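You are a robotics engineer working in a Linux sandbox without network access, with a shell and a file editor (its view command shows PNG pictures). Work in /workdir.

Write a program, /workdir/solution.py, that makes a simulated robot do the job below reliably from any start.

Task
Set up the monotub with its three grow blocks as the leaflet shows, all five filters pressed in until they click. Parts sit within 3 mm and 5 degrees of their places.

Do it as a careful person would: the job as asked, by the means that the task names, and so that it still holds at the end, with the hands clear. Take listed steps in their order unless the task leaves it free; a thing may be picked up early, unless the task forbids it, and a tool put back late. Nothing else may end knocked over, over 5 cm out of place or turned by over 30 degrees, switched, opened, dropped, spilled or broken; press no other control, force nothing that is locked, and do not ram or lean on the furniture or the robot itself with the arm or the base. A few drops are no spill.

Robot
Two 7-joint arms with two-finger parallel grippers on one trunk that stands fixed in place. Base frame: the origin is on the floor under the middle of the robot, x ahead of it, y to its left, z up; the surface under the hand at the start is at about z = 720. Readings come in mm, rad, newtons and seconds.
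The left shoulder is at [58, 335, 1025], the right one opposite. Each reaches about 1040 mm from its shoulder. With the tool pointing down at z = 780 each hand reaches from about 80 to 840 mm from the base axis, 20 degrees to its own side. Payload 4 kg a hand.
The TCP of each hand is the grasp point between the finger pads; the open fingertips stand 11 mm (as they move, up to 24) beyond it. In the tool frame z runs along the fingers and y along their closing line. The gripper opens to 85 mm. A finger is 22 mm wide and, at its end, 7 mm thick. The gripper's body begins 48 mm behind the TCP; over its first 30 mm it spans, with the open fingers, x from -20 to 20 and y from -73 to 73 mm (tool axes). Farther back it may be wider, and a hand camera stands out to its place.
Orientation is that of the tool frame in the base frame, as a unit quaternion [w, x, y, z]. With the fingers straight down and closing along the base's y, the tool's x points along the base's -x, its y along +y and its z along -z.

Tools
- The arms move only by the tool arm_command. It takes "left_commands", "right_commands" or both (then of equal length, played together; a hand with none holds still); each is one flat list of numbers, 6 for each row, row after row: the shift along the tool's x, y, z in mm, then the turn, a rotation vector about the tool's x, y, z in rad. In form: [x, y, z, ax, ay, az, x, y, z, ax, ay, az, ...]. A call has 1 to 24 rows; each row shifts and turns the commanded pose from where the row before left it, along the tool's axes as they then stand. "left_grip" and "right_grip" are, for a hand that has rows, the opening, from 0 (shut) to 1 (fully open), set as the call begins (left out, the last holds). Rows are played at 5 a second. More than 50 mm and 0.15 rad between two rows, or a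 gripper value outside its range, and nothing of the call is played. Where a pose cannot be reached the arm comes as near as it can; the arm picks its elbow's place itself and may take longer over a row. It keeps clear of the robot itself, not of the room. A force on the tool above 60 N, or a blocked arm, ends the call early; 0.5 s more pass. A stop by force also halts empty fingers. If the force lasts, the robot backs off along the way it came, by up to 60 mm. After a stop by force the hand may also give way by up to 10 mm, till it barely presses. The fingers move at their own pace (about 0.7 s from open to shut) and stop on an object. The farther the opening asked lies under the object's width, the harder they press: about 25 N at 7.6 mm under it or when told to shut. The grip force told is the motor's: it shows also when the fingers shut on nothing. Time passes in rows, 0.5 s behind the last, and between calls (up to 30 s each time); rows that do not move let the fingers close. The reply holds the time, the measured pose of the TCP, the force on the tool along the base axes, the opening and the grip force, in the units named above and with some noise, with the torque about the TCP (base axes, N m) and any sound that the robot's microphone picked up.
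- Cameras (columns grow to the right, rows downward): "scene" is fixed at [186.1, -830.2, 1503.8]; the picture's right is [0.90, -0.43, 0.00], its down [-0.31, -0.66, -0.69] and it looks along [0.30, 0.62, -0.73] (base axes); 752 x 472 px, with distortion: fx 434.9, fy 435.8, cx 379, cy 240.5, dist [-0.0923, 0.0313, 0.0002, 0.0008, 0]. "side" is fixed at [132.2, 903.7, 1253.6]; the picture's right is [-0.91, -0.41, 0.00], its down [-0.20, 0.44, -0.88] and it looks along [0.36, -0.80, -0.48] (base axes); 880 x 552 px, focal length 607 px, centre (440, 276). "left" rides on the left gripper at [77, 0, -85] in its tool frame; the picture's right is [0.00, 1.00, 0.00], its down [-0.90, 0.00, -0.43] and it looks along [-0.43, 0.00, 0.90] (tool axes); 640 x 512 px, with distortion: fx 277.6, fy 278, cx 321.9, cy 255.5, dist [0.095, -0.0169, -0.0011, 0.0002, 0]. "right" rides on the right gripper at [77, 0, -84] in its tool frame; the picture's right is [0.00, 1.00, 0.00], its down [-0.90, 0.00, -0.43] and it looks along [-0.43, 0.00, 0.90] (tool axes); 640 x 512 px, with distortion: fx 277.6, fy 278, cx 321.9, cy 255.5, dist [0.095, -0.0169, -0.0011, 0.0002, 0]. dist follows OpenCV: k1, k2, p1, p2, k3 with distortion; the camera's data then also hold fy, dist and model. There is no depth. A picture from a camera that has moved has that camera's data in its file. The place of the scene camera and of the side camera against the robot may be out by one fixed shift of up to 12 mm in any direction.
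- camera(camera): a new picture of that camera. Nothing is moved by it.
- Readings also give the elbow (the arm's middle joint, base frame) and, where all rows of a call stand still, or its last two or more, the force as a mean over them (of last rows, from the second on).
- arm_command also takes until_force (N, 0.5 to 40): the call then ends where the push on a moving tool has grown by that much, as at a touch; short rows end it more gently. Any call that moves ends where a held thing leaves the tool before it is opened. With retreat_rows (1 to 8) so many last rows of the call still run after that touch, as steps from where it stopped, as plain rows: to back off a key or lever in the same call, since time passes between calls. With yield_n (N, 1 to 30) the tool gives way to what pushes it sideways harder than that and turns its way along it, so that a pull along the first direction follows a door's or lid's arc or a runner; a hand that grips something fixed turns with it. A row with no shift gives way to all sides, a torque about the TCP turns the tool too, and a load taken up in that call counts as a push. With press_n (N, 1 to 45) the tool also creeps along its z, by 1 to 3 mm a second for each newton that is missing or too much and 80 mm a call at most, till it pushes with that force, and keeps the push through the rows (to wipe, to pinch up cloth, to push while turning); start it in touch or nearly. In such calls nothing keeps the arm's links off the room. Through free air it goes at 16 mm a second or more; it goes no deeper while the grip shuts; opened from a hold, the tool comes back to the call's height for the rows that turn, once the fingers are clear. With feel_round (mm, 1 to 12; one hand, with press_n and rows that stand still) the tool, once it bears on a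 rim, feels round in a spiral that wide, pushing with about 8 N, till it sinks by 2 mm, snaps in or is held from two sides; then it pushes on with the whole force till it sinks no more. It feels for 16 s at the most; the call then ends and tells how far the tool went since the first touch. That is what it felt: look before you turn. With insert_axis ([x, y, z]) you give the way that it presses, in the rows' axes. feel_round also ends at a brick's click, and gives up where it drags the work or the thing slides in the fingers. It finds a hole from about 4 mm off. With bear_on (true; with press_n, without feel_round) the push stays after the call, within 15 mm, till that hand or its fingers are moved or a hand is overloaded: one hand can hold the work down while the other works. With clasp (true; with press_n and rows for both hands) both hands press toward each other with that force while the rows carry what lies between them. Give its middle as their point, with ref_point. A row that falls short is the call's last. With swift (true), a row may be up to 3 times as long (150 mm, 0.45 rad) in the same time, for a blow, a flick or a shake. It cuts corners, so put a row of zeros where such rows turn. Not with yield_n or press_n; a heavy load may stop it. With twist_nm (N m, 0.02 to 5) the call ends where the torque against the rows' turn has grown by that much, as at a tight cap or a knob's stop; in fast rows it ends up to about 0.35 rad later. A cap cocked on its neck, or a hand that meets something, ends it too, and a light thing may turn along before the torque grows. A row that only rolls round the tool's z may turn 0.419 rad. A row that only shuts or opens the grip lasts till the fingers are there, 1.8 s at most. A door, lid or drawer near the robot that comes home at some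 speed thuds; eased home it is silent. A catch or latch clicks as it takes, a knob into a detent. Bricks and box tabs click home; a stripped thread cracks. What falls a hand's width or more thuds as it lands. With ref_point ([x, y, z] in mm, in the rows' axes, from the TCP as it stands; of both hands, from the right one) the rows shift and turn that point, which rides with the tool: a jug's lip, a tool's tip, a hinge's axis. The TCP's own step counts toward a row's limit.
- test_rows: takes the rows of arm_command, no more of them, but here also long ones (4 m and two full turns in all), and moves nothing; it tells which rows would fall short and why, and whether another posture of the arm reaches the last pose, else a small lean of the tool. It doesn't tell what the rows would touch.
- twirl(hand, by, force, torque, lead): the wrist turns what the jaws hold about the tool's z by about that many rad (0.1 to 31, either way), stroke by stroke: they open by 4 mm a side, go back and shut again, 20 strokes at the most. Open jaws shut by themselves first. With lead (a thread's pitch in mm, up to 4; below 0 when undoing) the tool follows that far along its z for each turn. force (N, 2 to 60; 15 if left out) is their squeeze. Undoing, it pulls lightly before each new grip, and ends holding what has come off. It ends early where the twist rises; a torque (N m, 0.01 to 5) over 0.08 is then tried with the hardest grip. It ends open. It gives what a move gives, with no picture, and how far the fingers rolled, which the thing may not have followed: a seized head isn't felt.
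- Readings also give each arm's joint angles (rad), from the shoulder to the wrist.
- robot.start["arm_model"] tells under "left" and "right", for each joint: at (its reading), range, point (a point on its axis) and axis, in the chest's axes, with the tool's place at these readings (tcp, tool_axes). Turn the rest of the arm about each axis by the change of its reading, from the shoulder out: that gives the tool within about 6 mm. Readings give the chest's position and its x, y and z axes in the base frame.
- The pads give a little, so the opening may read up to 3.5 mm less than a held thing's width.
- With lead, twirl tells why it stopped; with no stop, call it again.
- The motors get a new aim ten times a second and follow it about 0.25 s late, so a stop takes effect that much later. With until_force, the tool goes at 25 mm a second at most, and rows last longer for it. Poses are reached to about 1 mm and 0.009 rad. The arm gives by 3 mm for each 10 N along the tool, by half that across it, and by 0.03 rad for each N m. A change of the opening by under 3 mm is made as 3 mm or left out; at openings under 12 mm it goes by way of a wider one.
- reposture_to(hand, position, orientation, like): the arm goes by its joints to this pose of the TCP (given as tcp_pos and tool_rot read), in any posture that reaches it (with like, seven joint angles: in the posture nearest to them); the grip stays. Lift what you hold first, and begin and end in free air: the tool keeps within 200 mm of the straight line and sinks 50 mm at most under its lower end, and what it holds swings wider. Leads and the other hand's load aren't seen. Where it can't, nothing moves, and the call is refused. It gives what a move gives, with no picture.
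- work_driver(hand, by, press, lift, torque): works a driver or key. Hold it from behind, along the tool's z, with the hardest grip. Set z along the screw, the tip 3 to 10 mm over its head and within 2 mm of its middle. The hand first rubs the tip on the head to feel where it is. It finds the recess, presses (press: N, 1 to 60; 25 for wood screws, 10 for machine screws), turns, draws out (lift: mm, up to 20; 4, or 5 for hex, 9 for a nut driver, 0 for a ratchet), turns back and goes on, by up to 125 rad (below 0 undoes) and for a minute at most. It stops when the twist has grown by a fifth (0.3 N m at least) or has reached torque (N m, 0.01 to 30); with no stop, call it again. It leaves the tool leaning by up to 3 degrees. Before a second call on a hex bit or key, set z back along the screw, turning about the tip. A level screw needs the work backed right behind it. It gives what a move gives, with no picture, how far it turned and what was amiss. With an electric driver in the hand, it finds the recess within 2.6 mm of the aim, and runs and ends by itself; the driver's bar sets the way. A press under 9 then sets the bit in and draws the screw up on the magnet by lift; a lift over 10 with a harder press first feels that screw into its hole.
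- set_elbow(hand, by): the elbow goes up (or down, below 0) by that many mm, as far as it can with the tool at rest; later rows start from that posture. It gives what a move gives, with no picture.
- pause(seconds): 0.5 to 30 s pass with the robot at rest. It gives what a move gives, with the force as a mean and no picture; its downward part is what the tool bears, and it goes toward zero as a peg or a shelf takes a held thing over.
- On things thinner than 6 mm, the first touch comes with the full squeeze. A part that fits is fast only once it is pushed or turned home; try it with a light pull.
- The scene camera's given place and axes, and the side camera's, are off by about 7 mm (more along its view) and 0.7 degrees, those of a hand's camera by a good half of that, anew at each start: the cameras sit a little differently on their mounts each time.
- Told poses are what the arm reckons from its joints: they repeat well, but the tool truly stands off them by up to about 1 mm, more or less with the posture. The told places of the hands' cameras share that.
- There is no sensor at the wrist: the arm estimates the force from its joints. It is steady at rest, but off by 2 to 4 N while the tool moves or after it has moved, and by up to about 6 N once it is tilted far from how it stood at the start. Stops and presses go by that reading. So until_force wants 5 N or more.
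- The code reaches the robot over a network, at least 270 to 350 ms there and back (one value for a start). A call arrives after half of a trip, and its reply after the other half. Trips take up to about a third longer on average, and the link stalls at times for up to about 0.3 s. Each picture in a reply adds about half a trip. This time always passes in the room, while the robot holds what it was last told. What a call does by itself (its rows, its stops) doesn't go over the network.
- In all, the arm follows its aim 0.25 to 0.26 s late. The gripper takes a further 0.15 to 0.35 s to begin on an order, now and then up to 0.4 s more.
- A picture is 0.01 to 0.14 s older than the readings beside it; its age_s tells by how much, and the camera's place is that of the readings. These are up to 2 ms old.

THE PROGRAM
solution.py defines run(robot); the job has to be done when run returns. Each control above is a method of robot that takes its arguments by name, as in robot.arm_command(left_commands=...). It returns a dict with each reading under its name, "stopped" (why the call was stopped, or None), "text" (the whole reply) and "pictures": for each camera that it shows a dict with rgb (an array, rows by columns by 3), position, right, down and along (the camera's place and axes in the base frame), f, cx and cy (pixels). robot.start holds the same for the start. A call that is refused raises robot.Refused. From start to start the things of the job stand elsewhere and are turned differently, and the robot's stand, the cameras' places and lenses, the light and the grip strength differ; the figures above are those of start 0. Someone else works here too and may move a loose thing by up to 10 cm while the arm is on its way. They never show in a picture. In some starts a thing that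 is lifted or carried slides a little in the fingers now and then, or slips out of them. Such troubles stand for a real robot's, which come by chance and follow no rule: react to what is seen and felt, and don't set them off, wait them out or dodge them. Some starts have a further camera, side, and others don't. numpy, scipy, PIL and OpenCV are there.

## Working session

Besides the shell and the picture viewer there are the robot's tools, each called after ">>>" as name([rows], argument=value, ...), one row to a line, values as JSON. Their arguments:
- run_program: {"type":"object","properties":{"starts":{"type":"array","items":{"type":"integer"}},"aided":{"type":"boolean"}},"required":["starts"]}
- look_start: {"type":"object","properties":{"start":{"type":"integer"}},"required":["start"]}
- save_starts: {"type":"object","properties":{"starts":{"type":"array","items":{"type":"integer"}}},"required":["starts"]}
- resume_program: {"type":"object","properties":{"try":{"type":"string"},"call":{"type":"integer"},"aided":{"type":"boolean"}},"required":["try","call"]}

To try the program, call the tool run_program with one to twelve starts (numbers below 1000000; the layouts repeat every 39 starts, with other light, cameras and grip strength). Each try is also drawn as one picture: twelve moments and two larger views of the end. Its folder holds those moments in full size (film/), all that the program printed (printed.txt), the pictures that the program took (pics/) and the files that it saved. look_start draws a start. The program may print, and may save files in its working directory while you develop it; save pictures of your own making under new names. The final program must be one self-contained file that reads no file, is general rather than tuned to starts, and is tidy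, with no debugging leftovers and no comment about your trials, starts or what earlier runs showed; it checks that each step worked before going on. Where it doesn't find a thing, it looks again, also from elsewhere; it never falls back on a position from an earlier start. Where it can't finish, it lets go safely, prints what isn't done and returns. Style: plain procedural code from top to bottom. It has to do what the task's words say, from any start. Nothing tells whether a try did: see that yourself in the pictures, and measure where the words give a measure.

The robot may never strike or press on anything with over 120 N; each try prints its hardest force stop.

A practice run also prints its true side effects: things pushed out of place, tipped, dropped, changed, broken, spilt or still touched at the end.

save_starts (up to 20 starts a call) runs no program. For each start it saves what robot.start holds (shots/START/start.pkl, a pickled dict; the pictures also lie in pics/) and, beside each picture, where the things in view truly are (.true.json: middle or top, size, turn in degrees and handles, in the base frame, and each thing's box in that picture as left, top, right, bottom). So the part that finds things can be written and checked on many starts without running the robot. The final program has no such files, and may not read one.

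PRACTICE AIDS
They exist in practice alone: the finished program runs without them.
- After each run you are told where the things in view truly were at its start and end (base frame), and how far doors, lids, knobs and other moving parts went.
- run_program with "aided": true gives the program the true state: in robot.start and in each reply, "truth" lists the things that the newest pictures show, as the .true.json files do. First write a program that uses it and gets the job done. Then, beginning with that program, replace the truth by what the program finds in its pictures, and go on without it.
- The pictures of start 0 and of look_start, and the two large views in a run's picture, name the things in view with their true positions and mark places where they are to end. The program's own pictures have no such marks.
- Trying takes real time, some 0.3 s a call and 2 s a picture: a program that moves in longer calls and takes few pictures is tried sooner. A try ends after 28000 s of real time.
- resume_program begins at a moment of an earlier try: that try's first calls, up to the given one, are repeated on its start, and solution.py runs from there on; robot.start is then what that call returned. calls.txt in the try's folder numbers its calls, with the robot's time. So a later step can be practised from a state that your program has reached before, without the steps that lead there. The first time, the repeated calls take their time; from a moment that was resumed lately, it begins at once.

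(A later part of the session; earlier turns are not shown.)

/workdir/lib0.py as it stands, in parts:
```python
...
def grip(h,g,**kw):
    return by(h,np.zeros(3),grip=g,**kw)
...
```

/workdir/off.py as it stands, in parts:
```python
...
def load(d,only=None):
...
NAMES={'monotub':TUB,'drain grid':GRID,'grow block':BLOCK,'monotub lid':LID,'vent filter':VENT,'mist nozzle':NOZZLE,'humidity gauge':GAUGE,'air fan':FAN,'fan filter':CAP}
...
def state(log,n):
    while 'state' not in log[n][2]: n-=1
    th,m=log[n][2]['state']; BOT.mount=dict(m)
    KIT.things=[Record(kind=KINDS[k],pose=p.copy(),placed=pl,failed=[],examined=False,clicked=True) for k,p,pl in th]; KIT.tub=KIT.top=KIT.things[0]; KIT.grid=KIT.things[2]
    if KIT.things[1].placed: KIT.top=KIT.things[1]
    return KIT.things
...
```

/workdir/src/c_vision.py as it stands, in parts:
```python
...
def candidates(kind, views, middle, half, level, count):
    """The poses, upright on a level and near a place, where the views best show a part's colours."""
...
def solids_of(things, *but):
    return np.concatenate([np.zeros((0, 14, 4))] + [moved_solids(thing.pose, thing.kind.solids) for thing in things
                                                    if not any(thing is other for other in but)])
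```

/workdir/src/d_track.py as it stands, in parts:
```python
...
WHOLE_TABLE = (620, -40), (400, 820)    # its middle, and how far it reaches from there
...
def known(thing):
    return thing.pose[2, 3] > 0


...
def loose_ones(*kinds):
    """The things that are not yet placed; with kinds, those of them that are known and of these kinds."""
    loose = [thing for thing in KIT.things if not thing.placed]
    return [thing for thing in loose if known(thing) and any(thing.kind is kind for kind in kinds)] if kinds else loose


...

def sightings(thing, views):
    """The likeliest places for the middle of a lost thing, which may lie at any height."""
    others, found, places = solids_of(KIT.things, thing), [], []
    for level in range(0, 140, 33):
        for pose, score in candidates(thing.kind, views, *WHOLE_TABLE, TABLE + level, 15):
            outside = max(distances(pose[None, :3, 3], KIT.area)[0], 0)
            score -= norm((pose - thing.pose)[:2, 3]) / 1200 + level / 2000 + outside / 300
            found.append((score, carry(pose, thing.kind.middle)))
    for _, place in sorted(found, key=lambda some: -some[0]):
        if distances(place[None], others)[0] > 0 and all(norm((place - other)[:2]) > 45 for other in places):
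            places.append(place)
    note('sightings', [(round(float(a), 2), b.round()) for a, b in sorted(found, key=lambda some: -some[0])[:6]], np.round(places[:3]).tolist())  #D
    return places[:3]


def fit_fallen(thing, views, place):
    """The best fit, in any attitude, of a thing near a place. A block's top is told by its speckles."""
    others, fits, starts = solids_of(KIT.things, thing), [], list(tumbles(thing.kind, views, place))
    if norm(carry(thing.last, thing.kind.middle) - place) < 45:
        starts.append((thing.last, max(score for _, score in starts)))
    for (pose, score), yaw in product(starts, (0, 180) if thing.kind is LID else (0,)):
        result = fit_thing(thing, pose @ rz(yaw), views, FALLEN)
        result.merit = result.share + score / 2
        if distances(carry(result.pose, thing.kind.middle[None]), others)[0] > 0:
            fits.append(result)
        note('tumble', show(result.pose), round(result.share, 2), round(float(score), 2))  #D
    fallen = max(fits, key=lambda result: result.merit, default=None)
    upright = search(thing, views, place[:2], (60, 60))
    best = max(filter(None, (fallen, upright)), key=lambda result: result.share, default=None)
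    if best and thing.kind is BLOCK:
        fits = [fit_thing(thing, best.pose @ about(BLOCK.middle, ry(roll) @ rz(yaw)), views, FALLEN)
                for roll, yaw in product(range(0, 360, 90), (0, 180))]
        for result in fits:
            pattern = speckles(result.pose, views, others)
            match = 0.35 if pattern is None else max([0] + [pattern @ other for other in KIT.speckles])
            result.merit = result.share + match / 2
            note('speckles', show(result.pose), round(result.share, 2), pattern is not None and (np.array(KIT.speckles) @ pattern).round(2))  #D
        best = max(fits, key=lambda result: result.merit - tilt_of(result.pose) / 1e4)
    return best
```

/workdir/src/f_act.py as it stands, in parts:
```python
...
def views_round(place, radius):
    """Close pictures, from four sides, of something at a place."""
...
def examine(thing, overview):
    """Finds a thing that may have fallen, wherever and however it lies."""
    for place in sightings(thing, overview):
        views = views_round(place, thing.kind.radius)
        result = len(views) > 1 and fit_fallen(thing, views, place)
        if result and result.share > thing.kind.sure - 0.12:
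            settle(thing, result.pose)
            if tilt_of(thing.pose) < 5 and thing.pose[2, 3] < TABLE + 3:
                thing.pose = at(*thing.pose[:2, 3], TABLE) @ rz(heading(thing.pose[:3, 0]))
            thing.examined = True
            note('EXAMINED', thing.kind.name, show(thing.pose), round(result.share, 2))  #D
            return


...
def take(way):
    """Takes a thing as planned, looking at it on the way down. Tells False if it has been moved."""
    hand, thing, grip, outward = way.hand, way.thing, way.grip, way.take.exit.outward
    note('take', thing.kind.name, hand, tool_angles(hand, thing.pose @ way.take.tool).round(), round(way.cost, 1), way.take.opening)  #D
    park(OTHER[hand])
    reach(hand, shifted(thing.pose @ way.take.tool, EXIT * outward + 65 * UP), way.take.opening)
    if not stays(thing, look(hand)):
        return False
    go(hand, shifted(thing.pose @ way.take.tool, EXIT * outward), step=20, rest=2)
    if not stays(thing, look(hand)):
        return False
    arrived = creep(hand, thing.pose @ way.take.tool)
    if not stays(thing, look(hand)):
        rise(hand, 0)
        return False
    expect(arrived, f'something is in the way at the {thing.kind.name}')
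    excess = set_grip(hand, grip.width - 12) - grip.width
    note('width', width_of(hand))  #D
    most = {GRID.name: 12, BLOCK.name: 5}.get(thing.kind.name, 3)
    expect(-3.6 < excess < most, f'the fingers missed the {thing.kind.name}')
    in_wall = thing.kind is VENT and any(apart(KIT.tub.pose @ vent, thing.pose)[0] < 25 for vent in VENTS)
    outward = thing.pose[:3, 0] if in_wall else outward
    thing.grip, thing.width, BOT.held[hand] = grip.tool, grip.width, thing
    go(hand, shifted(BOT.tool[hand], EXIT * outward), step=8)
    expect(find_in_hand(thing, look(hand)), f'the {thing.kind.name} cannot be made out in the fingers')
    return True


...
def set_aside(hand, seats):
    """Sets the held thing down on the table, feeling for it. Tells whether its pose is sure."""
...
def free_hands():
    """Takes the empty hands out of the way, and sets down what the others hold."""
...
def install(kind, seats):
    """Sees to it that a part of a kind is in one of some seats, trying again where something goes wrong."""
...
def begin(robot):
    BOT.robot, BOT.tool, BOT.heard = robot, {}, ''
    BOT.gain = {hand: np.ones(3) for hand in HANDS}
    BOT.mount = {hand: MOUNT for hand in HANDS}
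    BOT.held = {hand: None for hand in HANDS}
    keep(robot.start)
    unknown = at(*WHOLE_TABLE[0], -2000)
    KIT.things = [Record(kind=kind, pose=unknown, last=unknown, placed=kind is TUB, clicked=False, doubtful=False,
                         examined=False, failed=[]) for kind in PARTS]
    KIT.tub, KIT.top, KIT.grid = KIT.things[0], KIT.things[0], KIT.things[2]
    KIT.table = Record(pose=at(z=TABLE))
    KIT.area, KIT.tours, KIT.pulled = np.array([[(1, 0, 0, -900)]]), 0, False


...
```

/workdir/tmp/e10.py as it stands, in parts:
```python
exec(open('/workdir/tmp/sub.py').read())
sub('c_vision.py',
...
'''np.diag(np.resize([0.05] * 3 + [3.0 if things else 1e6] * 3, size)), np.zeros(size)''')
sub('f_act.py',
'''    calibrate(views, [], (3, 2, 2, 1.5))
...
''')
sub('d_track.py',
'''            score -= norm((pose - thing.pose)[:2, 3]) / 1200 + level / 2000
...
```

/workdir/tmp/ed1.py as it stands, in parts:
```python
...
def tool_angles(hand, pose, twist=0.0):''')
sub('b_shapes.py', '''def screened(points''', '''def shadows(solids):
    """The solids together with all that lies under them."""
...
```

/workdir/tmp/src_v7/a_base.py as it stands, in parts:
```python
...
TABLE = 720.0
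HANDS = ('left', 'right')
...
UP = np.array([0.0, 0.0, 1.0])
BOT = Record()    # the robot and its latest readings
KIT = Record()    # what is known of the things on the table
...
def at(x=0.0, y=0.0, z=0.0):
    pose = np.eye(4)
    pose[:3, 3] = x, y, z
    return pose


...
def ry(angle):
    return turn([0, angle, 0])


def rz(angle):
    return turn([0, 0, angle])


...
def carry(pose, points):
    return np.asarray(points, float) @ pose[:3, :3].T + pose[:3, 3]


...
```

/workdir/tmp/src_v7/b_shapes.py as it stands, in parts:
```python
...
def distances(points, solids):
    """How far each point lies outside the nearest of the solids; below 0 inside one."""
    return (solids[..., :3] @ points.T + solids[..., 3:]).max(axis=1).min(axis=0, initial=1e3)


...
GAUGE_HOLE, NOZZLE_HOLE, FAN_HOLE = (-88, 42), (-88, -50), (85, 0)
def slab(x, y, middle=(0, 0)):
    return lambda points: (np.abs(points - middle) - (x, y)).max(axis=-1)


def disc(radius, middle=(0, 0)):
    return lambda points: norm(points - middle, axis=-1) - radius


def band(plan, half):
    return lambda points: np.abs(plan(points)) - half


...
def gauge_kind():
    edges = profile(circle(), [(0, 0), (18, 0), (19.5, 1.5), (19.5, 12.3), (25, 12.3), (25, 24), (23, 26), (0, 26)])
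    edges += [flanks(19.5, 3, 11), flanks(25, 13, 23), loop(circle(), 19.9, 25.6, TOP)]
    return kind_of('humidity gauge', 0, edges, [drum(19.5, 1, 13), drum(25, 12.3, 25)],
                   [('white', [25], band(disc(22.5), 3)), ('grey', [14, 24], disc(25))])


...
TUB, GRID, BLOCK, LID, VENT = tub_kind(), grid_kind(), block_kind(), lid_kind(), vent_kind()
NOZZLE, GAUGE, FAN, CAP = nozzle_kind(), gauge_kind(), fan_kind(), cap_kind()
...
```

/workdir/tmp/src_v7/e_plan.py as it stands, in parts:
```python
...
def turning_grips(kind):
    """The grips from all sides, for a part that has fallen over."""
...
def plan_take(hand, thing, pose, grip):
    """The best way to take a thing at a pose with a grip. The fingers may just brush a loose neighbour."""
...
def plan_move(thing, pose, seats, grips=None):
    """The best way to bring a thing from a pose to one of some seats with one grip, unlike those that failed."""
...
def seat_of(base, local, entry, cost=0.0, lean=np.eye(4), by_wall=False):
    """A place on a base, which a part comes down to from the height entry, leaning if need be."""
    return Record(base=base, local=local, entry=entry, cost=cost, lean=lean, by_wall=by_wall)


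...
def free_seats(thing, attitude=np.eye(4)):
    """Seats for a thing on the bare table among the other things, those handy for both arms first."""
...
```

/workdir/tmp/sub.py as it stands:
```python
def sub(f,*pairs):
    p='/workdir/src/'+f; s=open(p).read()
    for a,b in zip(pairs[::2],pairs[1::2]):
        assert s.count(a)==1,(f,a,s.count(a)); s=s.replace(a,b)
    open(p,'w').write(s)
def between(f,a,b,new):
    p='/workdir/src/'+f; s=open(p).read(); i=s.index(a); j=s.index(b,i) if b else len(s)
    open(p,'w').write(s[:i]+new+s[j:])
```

```bash
cd /workdir; grep -l "EXAMINED" runs/*/log.txt | wc -l; for f in runs/02[3-9]*/log.txt runs/03*/log.txt; do grep -H "EXAMINED" $f | cut -c6-130; done | awk '{print}' | head -120
```

```text
48
023_start19/log.txt:49 t149 EXAMINED drain grid (780.9 359.7 720.0 | 0.0 0.0 -90.0) 0.86
023_start19/log.txt:170 t404 EXAMINED grow block (815.2 307.6 720.0 | 0.0 0.0 -76.8) 0.96
023_start29/log.txt:378 t786 EXAMINED humidity gauge (381.1 -282.0 720.0 | 0.0 0.0 6.0) 0.99
023_start35/log.txt:149 t336 EXAMINED grow block (668.6 338.8 720.0 | 0.0 0.0 47.5) 0.96
023_start35/log.txt:381 t836 EXAMINED lid (659.0 -413.8 757.2 | 178.9 7.8 0.1) 0.55
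023_start37/log.txt:412 t918 EXAMINED fan filter (483.6 -462.2 720.0 | 0.0 0.0 5.6) 0.98
023_start38/log.txt:53 t159 EXAMINED drain grid (780.2 -0.2 720.0 | 0.0 0.0 -90.0) 0.89
023_start38/log.txt:156 t379 EXAMINED grow block (625.6 225.3 746.9 | -17.9 89.8 -100.1) 0.96
023_start38/log.txt:232 t550 EXAMINED grow block (580.3 224.2 720.0 | 0.0 0.0 89.9) 0.94
024_start0/log.txt:141 t318 EXAMINED grow block (435.2 490.8 720.0 | 0.0 0.0 -14.0) 0.96
024_start0/log.txt:173 t402 EXAMINED grow block (427.0 492.2 720.0 | 0.0 0.0 -16.7) 0.94
024_start11/log.txt:123 t305 EXAMINED grow block (340.2 -0.5 720.0 | 0.0 0.0 -0.2) 0.95
025_start27/log.txt:122 t285 EXAMINED grow block (703.8 73.1 747.0 | -171.2 89.9 101.1) 0.94
025_start27/log.txt:161 t395 EXAMINED grow block (660.0 14.6 720.0 | 0.0 0.0 88.1) 0.94
026_start27/log.txt:69 t176 EXAMINED grow block (431.9 304.7 720.0 | 0.0 0.0 -52.8) 0.97
026_start27/log.txt:152 t355 EXAMINED grow block (682.9 168.7 720.0 | 0.0 0.0 -80.0) 0.95
026_start38/log.txt:47 t137 EXAMINED drain grid (776.6 -1.2 720.0 | 0.0 0.0 89.8) 0.87
027_start101/log.txt:76 t210 EXAMINED grow block (639.8 189.1 720.0 | 0.0 0.0 43.4) 0.88
027_start101/log.txt:404 t902 EXAMINED mist nozzle (513.9 -395.3 720.0 | 0.0 0.0 -1.5) 0.95
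027_start105/log.txt:107 t259 EXAMINED grow block (629.4 348.7 720.0 | 0.0 0.0 69.0) 0.88
027_start105/log.txt:141 t353 EXAMINED grow block (674.9 206.6 720.0 | 0.0 0.0 78.1) 0.95
027_start105/log.txt:218 t525 EXAMINED grow block (666.5 42.2 747.8 | 88.5 -89.8 0.9) 0.87
027_start105/log.txt:262 t646 EXAMINED grow block (660.2 27.9 720.0 | 0.0 0.0 89.2) 0.9
027_start109/log.txt:78 t200 EXAMINED grow block (421.8 217.7 747.7 | 175.4 89.8 177.9) 0.9
027_start109/log.txt:179 t429 EXAMINED grow block (399.0 147.3 720.0 | 0.0 0.0 30.4) 0.86
027_start83/log.txt:44 t136 EXAMINED drain grid (615.0 277.3 720.0 | 0.0 0.0 -11.1) 0.71
027_start83/log.txt:101 t282 EXAMINED grow block (358.2 248.0 720.0 | 0.0 0.0 -62.6) 0.89
027_start83/log.txt:421 t980 EXAMINED vent filter (381.3 -51.0 794.3 | 0.7 -0.7 163.3) 0.9
027_start83/log.txt:524 t1200 EXAMINED fan (583.8 -276.7 720.0 | 0.0 0.0 -36.2) 0.69
027_start83/log.txt:579 t1316 EXAMINED fan filter (498.6 -292.2 720.0 | 0.0 0.0 4.7) 0.97
028_start199/log.txt:84 t218 EXAMINED grow block (533.3 73.3 720.0 | 0.0 0.0 -53.7) 0.88
028_start199/log.txt:121 t320 EXAMINED grow block (535.9 54.0 720.0 | 0.0 0.0 -53.3) 0.89
028_start207/log.txt:77 t200 EXAMINED grow block (526.7 232.6 720.0 | 0.0 0.0 -54.4) 0.94
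028_start207/log.txt:322 t711 EXAMINED vent filter (420.3 -200.7 720.0 | 0.0 0.0 -90.0) 0.9
028_start210/log.txt:386 t798 EXAMINED humidity gauge (548.4 -430.7 720.0 | 0.0 0.0 -4.0) 0.98
028_start211/log.txt:109 t272 EXAMINED grow block (557.6 427.7 720.0 | 0.0 0.0 -84.9) 0.92
028_start211/log.txt:147 t367 EXAMINED grow block (550.8 456.6 747.5 | -73.4 90.0 11.5) 0.96
028_start211/log.txt:184 t461 EXAMINED grow block (693.4 451.0 720.0 | 0.0 0.0 90.0) 0.93
028_start211/log.txt:258 t628 EXAMINED grow block (478.9 311.2 720.0 | 0.0 0.0 -26.5) 0.93
028_start211/log.txt:585 t1290 EXAMINED fan filter (465.5 -275.8 720.0 | 0.0 0.0 -0.7) 0.97
029_start207/log.txt:102 t252 EXAMINED grow block (616.8 334.9 720.0 | 0.0 0.0 83.1) 0.92
029_start211/log.txt:103 t273 EXAMINED grow block (624.9 222.9 720.0 | 0.0 0.0 -62.6) 0.97
029_start216/log.txt:41 t126 EXAMINED drain grid (861.5 48.2 720.0 | 0.0 0.0 -72.5) 0.7
029_start216/log.txt:106 t276 EXAMINED grow block (596.3 186.4 720.0 | 0.0 0.0 69.6) 0.95
029_start216/log.txt:503 t1048 EXAMINED fan filter (579.2 -633.3 720.0 | 0.0 0.0 -0.2) 0.98
029_start219/log.txt:302 t644 EXAMINED vent filter (460.5 -121.1 720.0 | 0.0 0.0 89.9) 0.97
030_start229/log.txt:386 t858 EXAMINED humidity gauge (687.8 -150.2 720.0 | 0.0 0.0 1.4) 0.97
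031_start222/log.txt:74 t186 EXAMINED grow block (439.5 303.1 720.0 | 0.0 0.0 -54.6) 0.93
031_start222/log.txt:134 t332 EXAMINED grow block (702.8 155.6 747.2 | 102.6 89.9 166.7) 0.97
031_start222/log.txt:207 t488 EXAMINED grow block (441.2 268.2 720.0 | 0.0 0.0 -29.9) 0.96
031_start224/log.txt:379 t807 EXAMINED mist nozzle (512.9 -237.3 734.6 | 90.1 -13.9 -9.4) 0.83
031_start224/log.txt:453 t991 EXAMINED humidity gauge (468.5 16.2 854.4 | 0.3 -0.2 5.7) 0.82
031_start228/log.txt:48 t129 EXAMINED drain grid (811.9 184.9 720.0 | 0.0 0.0 -79.3) 0.63
031_start228/log.txt:446 t900 EXAMINED fan (427.1 -615.3 720.0 | 0.0 0.0 -10.1) 0.75
032_start230/log.txt:78 t206 EXAMINED grow block (611.0 270.1 720.0 | 0.0 0.0 52.9) 0.97
032_start230/log.txt:141 t358 EXAMINED grow block (717.2 252.2 747.2 | -11.3 89.8 21.1) 0.94
032_start230/log.txt:221 t544 EXAMINED grow block (434.9 311.6 720.0 | 0.0 0.0 -28.1) 0.93
032_start231/log.txt:102 t255 EXAMINED grow block (756.9 215.9 720.0 | 0.0 0.0 50.6) 0.96
032_start231/log.txt:370 t811 EXAMINED lid (755.6 -449.5 720.0 | 0.0 0.0 -98.8) 0.88
032_start233/log.txt:315 t676 EXAMINED vent filter (565.2 111.1 720.0 | 0.0 0.0 92.3) 0.9
032_start234/log.txt:81 t203 EXAMINED grow block (381.3 359.6 720.0 | 0.0 0.0 89.7) 0.77
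032_start234/log.txt:382 t807 EXAMINED lid (628.2 -329.4 720.0 | 0.0 0.0 -93.7) 0.86
032_start234/log.txt:490 t1025 EXAMINED fan (431.6 -279.4 720.0 | 0.0 0.0 -8.8) 0.8
032_start236/log.txt:133 t310 EXAMINED grow block (541.4 440.4 720.0 | 0.0 0.0 59.4) 0.92
032_start239/log.txt:403 t854 EXAMINED humidity gauge (454.4 -660.5 720.0 | 0.0 0.0 5.4) 0.98
033_start241/log.txt:109 t265 EXAMINED grow block (398.3 317.7 720.0 | 0.0 0.0 85.0) 0.93
033_start241/log.txt:145 t361 EXAMINED grow block (564.5 176.9 747.6 | 157.1 89.8 67.6) 0.95
033_start241/log.txt:180 t451 EXAMINED grow block (372.4 426.8 720.0 | 0.0 0.0 88.7) 0.93
033_start241/log.txt:220 t554 EXAMINED grow block (447.7 321.6 720.0 | 0.0 0.0 -86.4) 0.96
033_start241/log.txt:285 t706 EXAMINED grow block (472.3 287.5 747.4 | -43.1 -89.8 83.1) 0.95
033_start241/log.txt:326 t815 EXAMINED grow block (401.3 251.8 720.0 | 0.0 0.0 30.5) 0.97
033_start241/log.txt:645 t1458 EXAMINED fan (429.6 -460.1 720.0 | 0.0 0.0 -7.3) 0.74
033_start243/log.txt:380 t790 EXAMINED mist nozzle (521.4 -300.0 720.0 | 0.0 0.0 -1.0) 0.91
033_start245/log.txt:349 t741 EXAMINED vent filter (498.5 35.7 793.6 | 0.4 -0.1 103.0) 0.92
033_start247/log.txt:100 t240 EXAMINED grow block (445.5 380.9 720.0 | 0.0 0.0 81.6) 0.94
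033_start247/log.txt:611 t1338 EXAMINED fan filter (817.5 -216.0 742.8 | -25.7 79.2 -24.7) 0.55
033_start247/log.txt:672 t1480 EXAMINED fan filter (817.8 -216.2 738.9 | -25.1 78.9 -24.0) 0.57
033_start247/log.txt:698 t1546 EXAMINED fan filter (818.4 -215.9 737.6 | -24.4 78.8 -23.5) 0.57
033_start247/log.txt:760 t1691 EXAMINED fan filter (818.4 -215.8 738.3 | -25.9 79.3 -24.8) 0.58
033_start247/log.txt:786 t1758 EXAMINED fan filter (818.0 -216.2 739.9 | 7.5 77.8 9.0) 0.6
033_start248/log.txt:104 t267 EXAMINED grow block (728.4 314.8 720.0 | 0.0 0.0 72.2) 0.97
033_start248/log.txt:165 t408 EXAMINED grow block (460.5 599.5 720.0 | 0.0 0.0 68.8) 0.95
033_start248/log.txt:484 t1078 EXAMINED fan (534.4 -261.8 720.0 | 0.0 0.0 4.8) 0.74
```

```bash
cd /workdir; cat tmp/fall.py; cat devlog.py; cat build.sh; cat src/a_base.py | sed -n 1,230p
```

```text
import sys,re; sys.path.insert(0,'/workdir')
from off import *
import off
def cases(d):
    L=open(d+'/log.txt').read().split('\n'); last=None; out=[]
    for l in L:
        if ' sightings ' in l: start=int(l.split()[0]); k=0; places=eval('[['+l.split('] [[')[-1]) if '] [[' in l else []
        m=re.search(r'take (.*) (left|right)',l)
        if m: name=m.group(1)
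        if ' tumble ' in l and int(l.split()[0])!=last:
            last=int(l.split()[0])
            if k==0: out.append((name,start,last,np.array(places[0])))
            k+=1
    return out
if __name__=='__main__':
  d=sys.argv[1]; verbose=len(sys.argv)>2
  if not verbose: off.note=lambda *a:None
  for n,(name,a,b,place) in enumerate(cases(d)):
    if verbose and str(n) not in sys.argv[2:]: continue
    views,log=load(d,set(range(a+1,b+1))); th=state(log,b); KIT.speckles=[]
    t=[t for t in th if t.kind.name==name and not t.placed]; t=min(t,key=lambda t:t.pose[2,3])
    t0=time.time(); r=fit_fallen(t,views,place)
    tr=min([x for x in views[0].truth if NAMES.get(x['name']) is t.kind],key=lambda x:norm(x['centre']-place))
    print(n,name,a,carry(r.pose,t.kind.middle).round(1),'tilt %.0f'%tilt_of(r.pose),show(r.pose),'%.2f'%r.share,'| truth',tr['centre'],tr['yaw'],tr['tilt'],'%.1fs'%(time.time()-t0))
    if verbose:
        t.pose=r.pose; tile([draw(v,[t],crop=30,size=400,others=th) for v in views],'tmp/a.png',4)


# ---- development logging (not part of the final program) ----
_run = run
import warnings; warnings.filterwarnings('ignore', message='Gimbal')
_LOG = []
_OUT = []
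def show(T):
    return '(%.1f %.1f %.1f | %.1f %.1f %.1f)' % (*T[:3, 3], *Rotation.from_matrix(T[:3, :3]).as_euler('xyz', degrees=True))
def note(*a):
    if not _OUT: _OUT.append(open('log.txt', 'w', buffering=1))
    print(len(_LOG) - 1, 't%.0f' % BOT.reply['t'], *[str(x).replace('np.float64', '') for x in a], file=_OUT[0])
def run(robot):
    import pickle, traceback, time
    log = _LOG
    del log[:]
    def strip(r):
        d = {k: v for k, v in r.items() if k != 'pictures'}
        d['pictures'] = {c: {a: b for a, b in p.items() if a != 'rgb'} for c, p in r.get('pictures', {}).items()}
        if hasattr(KIT, 'things'):
            d['state'] = ([(t.kind.name, t.pose.copy(), t.placed) for t in KIT.things], dict(BOT.mount))
        return d
    class W:
        Refused = robot.Refused
        start = robot.start
        def __getattr__(self, name):
            f = getattr(robot, name)
            def g(**kw):
                try:
                    r = f(**kw)
                except robot.Refused as e:
                    log.append((name, kw, {'refused': str(e), 'pictures': {}}))
                    raise
                log.append((name, kw, strip(r)))
                if r.get('truth'): globals()['TRUTH'] = r['truth']
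                if r.get('heard') and r['heard'] != 'snap': note('HEARD', r['heard'])
                return r
            return g
    log.append(('start', {}, strip(robot.start)))
    globals()['TRUTH'] = robot.start.get('truth')
    try:
        _run(W())
        if robot.start.get('truth'):
            for c in ('scene', 'side'):
                try: W().camera(camera=c)
                except robot.Refused: pass
    except Exception:
        print(traceback.format_exc()[-200:]); note(traceback.format_exc())
    finally:
        print('cpu', round(time.process_time(), 1), 'calls', len(log) - 1)
        pickle.dump(log, open('log.pkl', 'wb'))
#!/bin/bash
cd /workdir
if [ "$1" = final ]; then cat src/*.py | grep -v '#D$' > solution.py; else cat src/*.py $1 devlog.py > solution.py; fi
python3 -m py_compile solution.py && wc -l solution.py
"""Sets up the monotub with two arms, guided by the two hand cameras.

The parts are found by their colours and measured by fitting models of their edges to the pictures.
For each step of the leaflet a grip is planned, the part is taken, measured in the fingers, brought
to its seat and checked there. After a setback the table is looked over again and the step retried.

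Lengths are in mm and angles in degrees. A pose is a 4 x 4 matrix, in the base frame unless said
otherwise. Each part has its own frame in the middle of its underside, with z up as it sits in the
finished kit.
"""
from functools import lru_cache
from itertools import islice, product
from types import SimpleNamespace as Record

import cv2
import numpy as np
from numpy.linalg import inv, norm
from scipy.spatial import ConvexHull
from scipy.spatial.transform import Rotation

TABLE = 720.0
HANDS = ('left', 'right')
OTHER = {'left': 'right', 'right': 'left'}
SIDE = {'left': 1, 'right': -1}
SHOULDER = {hand: np.array([58.0, 335.0 * SIDE[hand], 1025.0]) for hand in HANDS}
UPPER_ARM, FOREARM, WRIST_TO_TCP = 421.0, 314.0, 309.0
NEAREST, FARTHEST = 256.0, 726.0    # shoulder to wrist
OPEN = 85.0
UP = np.array([0.0, 0.0, 1.0])

BOT = Record()    # the robot and its latest readings
KIT = Record()    # what is known of the things on the table


class Setback(Exception):
    """A step did not go as it should."""


def expect(condition, otherwise):
    if not condition:
        note('SETBACK', otherwise)  #D
        raise Setback(otherwise)


# ---------------------------------------------------------------- poses

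def at(x=0.0, y=0.0, z=0.0):
    pose = np.eye(4)
    pose[:3, 3] = x, y, z
    return pose


def turn(vector):
    pose = np.eye(4)
    pose[:3, :3] = cv2.Rodrigues(np.radians(np.array(vector, float)))[0]
    return pose


def rx(angle):
    return turn([angle, 0, 0])


def ry(angle):
    return turn([0, angle, 0])


def rz(angle):
    return turn([0, 0, angle])


def about(point, rotation):
    return at(*point) @ rotation @ at(*-np.array(point))


def shifted(pose, shift):
    return at(*shift) @ pose


def raised(pose, height):
    return at(z=height) @ pose


def carry(pose, points):
    return np.asarray(points, float) @ pose[:3, :3].T + pose[:3, 3]


def unit(vectors):
    return vectors / np.maximum(norm(vectors, axis=-1, keepdims=True), 1e-9)


def angle_of(cosine):
    return np.degrees(np.arccos(np.clip(cosine, -1, 1)))


def apart(a, b):
    """The distance and the angle between two poses."""
    return norm(a[:3, 3] - b[:3, 3]), angle_of((np.trace(a[:3, :3].T @ b[:3, :3]) - 1) / 2)


def heading(vector):
    return np.degrees(np.arctan2(vector[1], vector[0]))


def tilt_of(pose):
    return angle_of(pose[2, 2])


def halfway(a, b):
    """The mean of two poses that differ by a shift and a turn about their z."""
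    change = inv(a) @ b
    return a @ at(*change[:3, 3] / 2) @ rz(heading(change[:3, 0]) / 2)


def pointing(yaw, pitch=0.0, roll=0.0):
    """The tool pointing down. At yaw 0 its camera is on the robot's side; pitch raises the camera."""
    return rz(yaw) @ ry(pitch) @ rx(roll) @ ry(180)


def way_out(tool, slant=0.0):
    """A way up that runs along the finger pads: the steepest one, or one at a slant to that."""
    return turn(slant * tool[:3, 1])[:3, :3] @ unit(UP - tool[:3, 1] * tool[2, 1])


# ---------------------------------------------------------------- moving the arms

def wrist_of(pose):
    return pose[:3, 3] - WRIST_TO_TCP * pose[:3, 2]


def elbow_of(hand, pose):
    """Where the elbow is with the tool at a pose, if it is as high as it can be."""
    line = wrist_of(pose) - SHOULDER[hand]
    along = min((UPPER_ARM ** 2 - FOREARM ** 2 + line @ line) / (2 * norm(line)), UPPER_ARM)
    upward = unit(UP - unit(line) * unit(line)[2])
    return SHOULDER[hand] + along * unit(line) + np.sqrt(UPPER_ARM ** 2 - along ** 2) * upward


def tool_angles(hand, pose, twist=0.0):
    """Yaw, pitch and roll of the tool, the yaw counted through the range of the last joint."""
    level = (pose @ ry(180))[:3, :3]
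    middle = heading(wrist_of(pose) - SHOULDER[hand]) + SIDE[hand] * (180 - twist)
    yaw = middle + (heading(level[:, 0]) - middle + 180) % 360 - 180
    return np.array([yaw, -np.degrees(np.arcsin(level[2, 0])), heading(level[2, :0:-1])])


def within_reach(hand, pose):
    """The pose, drawn in level toward the shoulder if the arm is too short for it."""
    line = wrist_of(pose) - SHOULDER[hand]
    excess = norm(line[:2]) - np.sqrt(max((FARTHEST + 6) ** 2 - line[2] ** 2, 1))
    return at(*(-max(excess, 0) * unit(line[:2]))) @ pose


def path_through(hand, poses, step):
    """Poses a step apart that lead from where the hand is through the given ones."""
    path = [BOT.tool[hand]]
    twist = np.degrees(BOT.reply[hand + '_joint angles'][6])
    place, angles = path[0][:3, 3], tool_angles(hand, path[0], twist)
    for pose in poses:
        shift, swing = pose[:3, 3] - place, tool_angles(hand, pose) - angles
        if apart(pose, path[-1])[1] < 10 and abs(swing[0]) > 180:
            swing[0] -= 360 * np.sign(swing[0])
        count = int(max(norm(shift) / step, np.abs(swing).sum() / 8)) + 1
        path += [within_reach(hand, at(*(place + share * shift)) @ pointing(*(angles + share * swing)))
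                 for share in np.arange(1, count + 1) / count]
        place, angles = pose[:3, 3], angles + swing
    return path


def rows_along(path):
    steps = [inv(a) @ b for a, b in zip(path, path[1:])]
    return [[*step[:3, 3], *Rotation.from_matrix(step[:3, :3]).as_rotvec()] for step in steps]


def keep(reply):
    BOT.reply = reply
    BOT.heard += str(reply.get('heard') or '')
    for hand in HANDS:
        w, x, y, z = reply[hand + '_tool_rot']
        BOT.tool[hand] = at(*reply[hand + '_tcp_pos'])
        BOT.tool[hand][:3, :3] = Rotation.from_quat([x, y, z, w]).as_matrix()


def width_of(hand):
    return BOT.reply[hand + '_grip_width']


def force_on(hand):
    return np.array(BOT.reply[hand + '_contact_force'])


def send(rows, rest, opening=None, **options):
    """Sends rows for each hand named, and then some that stand still. Tells whether they ran to their end."""
    count = max(len(some) for some in rows.values()) + rest
    if opening is not None:
        options.update({hand + '_grip': float(np.clip(opening / OPEN, 0, 1)) for hand in rows})
    for first in range(0, count, 24):
        for hand, some in rows.items():
            some = (some + [[0.0] * 6] * count)[first:min(first + 24, count)]
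            options[hand + '_commands'] = [float(value) for row in some for value in row]
        try:
            keep(BOT.robot.arm_command(**options))
        except BOT.robot.Refused as refusal:
            raise Setback(f'a move was refused: {refusal}')
        if BOT.reply['stopped']:
            note('stopped', BOT.reply['stopped'][:90], {h: (show(BOT.tool[h]), force_on(h)) for h in rows})  #D
            return False
    return True


def move(ways, step=40.0, rest=1, **options):
    """Moves each hand named in ways through its poses. Tells whether the move ran to its end."""
    return send({hand: rows_along(path_through(hand, poses, step)) for hand, poses in ways.items()}, rest, **options)


def nudge(shifts):
    """Shifts the aim of each hand named in shifts, also where it bears on something."""
    send({hand: [[*(shift @ BOT.tool[hand][:3, :3]), 0, 0, 0]] for hand, shift in shifts.items()}, 1)


def set_grip(hand, opening):
    """Opens or shuts a hand where it is. Returns the opening that it comes to."""
    send({hand: []}, 3, opening)
    return width_of(hand)


def viewpoint(place, yaw, pitch):
    """The tool pose that puts the hand's camera at a place."""
    return at(*place) @ pointing(yaw, pitch) @ at(-77, 0, 85)
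```

```bash
cd /workdir; export OPENBLAS_NUM_THREADS=1; cp -r src tmp/src_v8; cat > tmp/ed5.py <<'E'
exec(open('/workdir/tmp/sub.py').read())
between('d_track.py','def sightings(','def fit_fallen(','''def on_edge(kind):
    """What the pictures show of a small part that stands on its edge."""
    half = kind.edges[:, 0, 1].max()
    return Record(radius=kind.radius, period=180, middle=half * UP,
                  patches=[(kind.patches[0][0], [half], slab(kind.middle[2], 0.9 * half))])


def sightings(thing, views):
    """The likeliest places for the middle of a lost thing, which may lie at any height."""
    others, found, places = solids_of(KIT.things, thing), [], []
    for level, kind in product(range(0, 140, 33), [thing.kind] + [on_edge(thing.kind)] * (thing.kind.radius < 50)):
        for pose, score in candidates(kind, views, *WHOLE_TABLE, TABLE + level, 15):
            outside = max(distances(pose[None, :3, 3], KIT.area)[0], 0)
            score -= norm((pose - thing.pose)[:2, 3]) / 1200 + level / 2000 + outside / 300
            score -= sum(norm(pose[:2, 3] - place[:2]) < 45 for place in thing.sought) / 8
            found.append((score, carry(pose, kind.middle)))
    for _, place in sorted(found, key=lambda some: -some[0]):
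        if distances(place[None], others)[0] > 0 and all(norm((place - other)[:2]) > 45 for other in places):
            places.append(place)
    note('sightings', [(round(float(a), 2), b.round()) for a, b in sorted(found, key=lambda some: -some[0])[:6]], np.round(places[:3]).tolist())  #D
    return places[:3]


''')
sub('b_shapes.py',"[('white', [25], band(disc(22.5), 3)), ('grey', [14, 24], disc(25))]","[('grey', [14, 24], disc(25)), ('white', [25], band(disc(22.5), 3))]")
E
cat tmp/sub.py; python3 tmp/ed5.py; grep -n "def fit_fallen" src/d_track.py
cat > tmp/sight.py <<'E'
import sys,re; sys.path.insert(0,'/workdir')
from off import *
import off
last=[]
def note(*a): last[:]=a
off.note=note
for d in sorted(sum((glob.glob(p) for p in sys.argv[1:]),[])):
    L=open(d+'/log.txt').read().split('\n'); calls=[]
    for l in L:
        if ' sightings ' in l and int(l.split()[0]) not in calls: calls.append(int(l.split()[0]))
    if not calls: continue
    first=int([l for l in L if ' survey ' in l][0].split()[0])
    log=pickle.load(open(d+'/log.pkl','rb'))
    for n in calls[:6]:
        cams=[k for k in range(n+1) if log[k][0]=='camera'][-8:]
        th=state(log,first+1)
        feet=np.concatenate([carry(t.pose,t.kind.edges[:,0])[:,:2] for t in th if known(t)])
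        KIT.area=np.insert(ConvexHull(feet).equations,2,0,axis=1)[None]
        th=state(log,n+1)
        lost=[t for t in th if not known(t) and t.kind.radius<50]
        if not lost: continue
        views,_=load(d,set(cams)); th=state(log,n+1)
        for t in [t for t in th if not known(t) and t.kind.radius<50]:
            t.sought=[]; t0=time.time(); places=sightings(t,views)
            T=[x for v in views for x in (v.truth or []) if NAMES.get(x['name']) is t.kind]
            ranks=[min([norm(p[:2]-x['centre'][:2]) for x in T],default=-1) for p in places]
            print(d[5:],n,t.kind.name,np.round(ranks),[ (a,tuple(int(x) for x in b)) for a,b in last[1][:4]],T and T[0]['tilt'],'%.0fs'%(time.time()-t0),flush=True)
E
python3 tmp/sight.py 'runs/033*' 'runs/032*' > tmp/o1.txt 2>&1 & python3 tmp/sight.py 'runs/02[3-9]*' 'runs/03[01]*' > tmp/o2.txt 2>&1; wait; cat tmp/o1.txt tmp/o2.txt
```

```text
def sub(f,*pairs):
    p='/workdir/src/'+f; s=open(p).read()
    for a,b in zip(pairs[::2],pairs[1::2]):
        assert s.count(a)==1,(f,a,s.count(a)); s=s.replace(a,b)
    open(p,'w').write(s)
def between(f,a,b,new):
    p='/workdir/src/'+f; s=open(p).read(); i=s.index(a); j=s.index(b,i) if b else len(s)
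    open(p,'w').write(s[:i]+new+s[j:])
163:def fit_fallen(thing, views, place):
Traceback (most recent call last):
  File "/workdir/tmp/sight.py", line 24, in <module>
    t.sought=[]; t0=time.time(); places=sightings(t,views)
                                        ~~~~~~~~~^^^^^^^^^
  File "src", line 952, in sightings
TypeError: can't multiply sequence by non-int of type 'numpy.bool'
Traceback (most recent call last):
  File "/workdir/tmp/sight.py", line 24, in <module>
    t.sought=[]; t0=time.time(); places=sightings(t,views)
                                        ~~~~~~~~~^^^^^^^^^
  File "src", line 952, in sightings
TypeError: can't multiply sequence by non-int of type 'numpy.bool'
```

```bash
cd /workdir; export OPENBLAS_NUM_THREADS=1; python3 - <<'E'
exec(open('/workdir/tmp/sub.py').read())
sub('d_track.py',"""    for level, kind in product(range(0, 140, 33), [thing.kind] + [on_edge(thing.kind)] * (thing.kind.radius < 50)):
""","""    kinds = [thing.kind] if thing.kind.radius > 50 else [thing.kind, on_edge(thing.kind)]
    for kind, level in product(kinds, range(0, 140, 33)):
""")
E
python3 tmp/sight.py 'runs/033*' 'runs/032*' > tmp/o1.txt 2>&1 & python3 tmp/sight.py 'runs/02[3-9]*' 'runs/03[01]*' > tmp/o2.txt 2>&1; wait; cat tmp/o1.txt tmp/o2.txt
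```

```text
032_start233 306 vent filter [11. 12. 30.] [(0.32, (564, 100, 772)), (0.21, (562, 86, 804)), (0.19, (566, 114, 738)), (0.19, (566, 86, 804))] 90 14s
032_start234 482 fan [  1. 119.  96.] [(0.74, (432, -280, 732)), (0.4, (416, -280, 745)), (0.37, (436, -262, 745)), (0.32, (432, -276, 778))] 0 15s
032_start239 395 humidity gauge [  1.  67. 240.] [(0.63, (454, -660, 733)), (0.49, (466, -642, 766)), (0.46, (494, -606, 844)), (0.45, (478, -630, 811))] 0 13s
033_start243 372 mist nozzle [  1. 193. 115.] [(0.81, (522, -300, 742)), (0.54, (522, -296, 735)), (0.29, (522, -304, 768)), (0.18, (530, -302, 775))] 0 11s
033_start245 340 vent filter [ 7. 25. 12.] [(0.33, (500, 42, 838)), (0.33, (496, 46, 838)), (0.31, (494, 56, 870)), (0.3, (496, 38, 804))] 90 13s
033_start247 459 fan filter [ 5. 45. 57.] [(0.54, (492, -218, 745)), (0.44, (498, -210, 778)), (0.24, (508, -190, 811)), (0.21, (518, -176, 844))] 90 10s
033_start247 499 fan filter [ 3. 46. 65.] [(0.54, (496, -218, 745)), (0.42, (492, -226, 778)), (0.28, (500, -202, 778)), (0.21, (516, -174, 877))] 90 10s
033_start247 528 fan filter [  3.  49. 115.] [(0.55, (496, -218, 745)), (0.49, (496, -198, 844)), (0.36, (496, -222, 778)), (0.36, (494, -190, 877))] 90 11s
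033_start247 567 fan filter [ 5. 43. 56.] [(0.54, (492, -218, 745)), (0.45, (498, -208, 778)), (0.24, (508, -192, 811)), (0.22, (496, -234, 778))] 90 13s
033_start247 607 fan filter [  1.  65. 190.] [(0.53, (496, -216, 745)), (0.41, (492, -224, 778)), (0.24, (500, -200, 778)), (0.22, (516, -176, 877))] 90 12s
033_start248 476 fan [  0. 173. 202.] [(0.79, (534, -262, 732)), (0.41, (532, -246, 745)), (0.34, (532, -278, 745)), (0.29, (556, -258, 745))] 0 15s
023_start29 369 humidity gauge [  1. 105.  50.] [(0.51, (382, -272, 745)), (0.49, (432, -374, 745)), (0.46, (382, -270, 733)), (0.38, (448, -36, 844))] 0 14s
023_start37 404 fan filter [  1. 133.  45.] [(0.65, (484, -462, 729)), (0.29, (494, -440, 745)), (0.24, (484, -468, 762)), (0.24, (484, -472, 795))] 0 11s
027_start101 396 mist nozzle [  1.  53. 107.] [(0.71, (514, -396, 742)), (0.41, (512, -400, 735)), (0.31, (520, -390, 768)), (0.2, (522, -398, 775))] 0 10s
027_start83 371 vent filter [ 9. 12.  7.] [(0.34, (406, 26, 838)), (0.32, (396, 42, 804)), (0.32, (370, -50, 804)), (0.28, (396, 40, 804))] 90 14s
027_start83 412 vent filter [10. 15. 87.] [(0.45, (372, -48, 804)), (0.38, (398, 42, 804)), (0.36, (374, -48, 804)), (0.34, (386, -66, 870))] 90 12s
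027_start83 516 fan [  1.  54. 127.] [(0.74, (584, -276, 732)), (0.46, (570, -268, 745)), (0.39, (578, -294, 745)), (0.38, (594, -280, 778))] 0 15s
027_start83 571 fan filter [ 1. 51. 76.] [(0.71, (498, -292, 729)), (0.25, (512, -272, 745)), (0.23, (504, -276, 762)), (0.23, (520, -296, 745))] 0 10s
028_start207 67 vent filter [ 5. 28. 64.] [(0.57, (558, 176, 772)), (0.54, (552, 174, 804)), (0.44, (546, 172, 838)), (0.4, (560, 176, 772))] 90 15s
028_start207 77 vent filter [ 18.   6. 233.] [(0.52, (564, 176, 738)), (0.48, (564, 178, 738)), (0.3, (414, -222, 738)), (0.23, (412, -224, 738))] 90 13s
028_start207 313 vent filter [45.  7. 13.] [(0.31, (450, -234, 804)), (0.26, (434, -226, 804)), (0.22, (464, -260, 838)), (0.22, (464, -254, 838))] 90 14s
028_start207 313 vent filter [ 13. 117. 136.] [(0.18, (546, 158, 838)), (0.17, (540, 152, 804)), (0.16, (382, 254, 772)), (0.13, (420, 292, 838))] 90 13s
028_start207 322 vent filter [ 10. 123.  73.] [(0.3, (544, 162, 804)), (0.25, (420, -200, 738)), (0.22, (542, 162, 804)), (0.17, (548, 154, 838))] 90 13s
028_start207 407 vent filter [  6.  13. 188.] [(0.2, (540, 150, 804)), (0.18, (458, 162, 838)), (0.16, (536, 158, 838)), (0.16, (542, 148, 804))] 90 13s
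028_start207 448 vent filter [ 4. 13. 21.] [(0.49, (456, 152, 838)), (0.44, (544, 156, 804)), (0.42, (552, 154, 772)), (0.42, (540, 148, 838))] 90 13s
028_start210 378 humidity gauge [ 0. 92. 48.] [(0.71, (548, -430, 733)), (0.45, (456, -434, 844)), (0.45, (532, -460, 844)), (0.45, (548, -440, 745))] 0 11s
028_start211 576 fan filter [ 1. 57. 62.] [(0.7, (466, -276, 729)), (0.27, (490, -274, 745)), (0.22, (488, -274, 762)), (0.22, (474, -254, 745))] 0 10s
029_start216 495 fan filter [ 1. 49. 86.] [(0.39, (580, -634, 729)), (0.23, (578, -622, 762)), (0.23, (578, -612, 795)), (0.23, (566, -600, 811))] 0 10s
029_start219 293 vent filter [  1.  12. 123.] [(0.52, (462, -122, 772)), (0.44, (462, -120, 772)), (0.34, (648, -122, 738)), (0.29, (648, -120, 738))] 95 12s
030_start229 378 humidity gauge [  1. 198. 343.] [(0.7, (688, -150, 733)), (0.44, (500, -82, 844)), (0.42, (698, -150, 745)), (0.39, (678, -158, 778))] 0 13s
031_start224 368 mist nozzle [  1. 106.  51.] [(0.66, (510, -258, 735)), (0.59, (510, -256, 742)), (0.28, (508, -222, 874)), (0.23, (506, -236, 808))] 90 9s
031_start224 445 humidity gauge [  0.  49. 199.] [(0.66, (468, 16, 865)), (0.45, (446, -32, 844)), (0.43, (460, 18, 877)), (0.36, (492, 136, 844))] 0 12s
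031_start228 438 fan [ 2. 56. 76.] [(0.66, (426, -616, 732)), (0.49, (426, -628, 745)), (0.42, (430, -588, 745)), (0.31, (426, -602, 778))] 0 15s
```

```bash
cd /workdir; export OPENBLAS_NUM_THREADS=1; python3 - <<'E'
exec(open('/workdir/tmp/sub.py').read())
sub('f_act.py',"""        views = views_round(place, thing.kind.radius)
        result = len""","""        thing.sought.append(place)
        views = views_round(place, thing.kind.radius)
        result = len""",
"    thing.grip, thing.width, BOT.held[hand] = grip.tool, grip.width, thing\n","    thing.grip, thing.width, thing.sought, BOT.held[hand] = grip.tool, grip.width, [], thing\n",
"examined=False, failed=[])","examined=False, sought=[], failed=[])")
sub('d_track.py','''    """The likeliest places for the middle of a lost thing, which may lie at any height."""''',
'''    """The likeliest places for the middle of a lost thing, at any height; less so where it was sought in vain."""''')
E
cat > tmp/exp_edge.py <<'E'

def assemble():
    KIT.top = install(LID, [seat_of(KIT.tub, at(z=120) @ rz(yaw), 18) for yaw in (0, 180)])
    seed = int(abs(BOT.robot.start['left_tcp_pos'][1]) * 10)
    for k, kind in enumerate((NOZZLE, GAUGE, FAN, CAP)):
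        thing = loose_ones(kind)[0]
        leans = (90, -90) if (seed + k) % 2 else (125, -125, 115, -115, 90, -90)
        try:
            grips = [g for g in turning_grips(kind) if any(plan_take(h, thing, thing.pose, g) for h in HANDS)]
            for lean in leans:
                seats = list(islice(free_seats(thing, ry(lean)), 400))
                seats = [seats[i] for i in np.random.default_rng(seed + k).permutation(len(seats))[:60]]
                for s in seats: s.cost = 0
                way = plan_move(thing, thing.pose, seats, grips)
                if way: break
            note('TOPPLE', kind.name, way and lean)
            if way and take(way):
                set_aside(way.hand, [way.put.seat])
                free_hands()
        except Setback:
            free_hands()
        thing.doubtful = True
    note('TOPPLED')
    for thing in loose_ones(GRID, BLOCK, VENT): thing.doubtful = False
    install(NOZZLE, [seat_of(KIT.top, at(*NOZZLE_HOLE, 5), 22)])
    install(GAUGE, [seat_of(KIT.top, at(*GAUGE_HOLE, 6), 22)])
    fan = install(FAN, [seat_of(KIT.top, at(*FAN_HOLE, 14), 18)])
    install(CAP, [seat_of(fan, at(z=18), 16)])
E
./build.sh tmp/exp_edge.py
```

```text
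2066 solution.py
```

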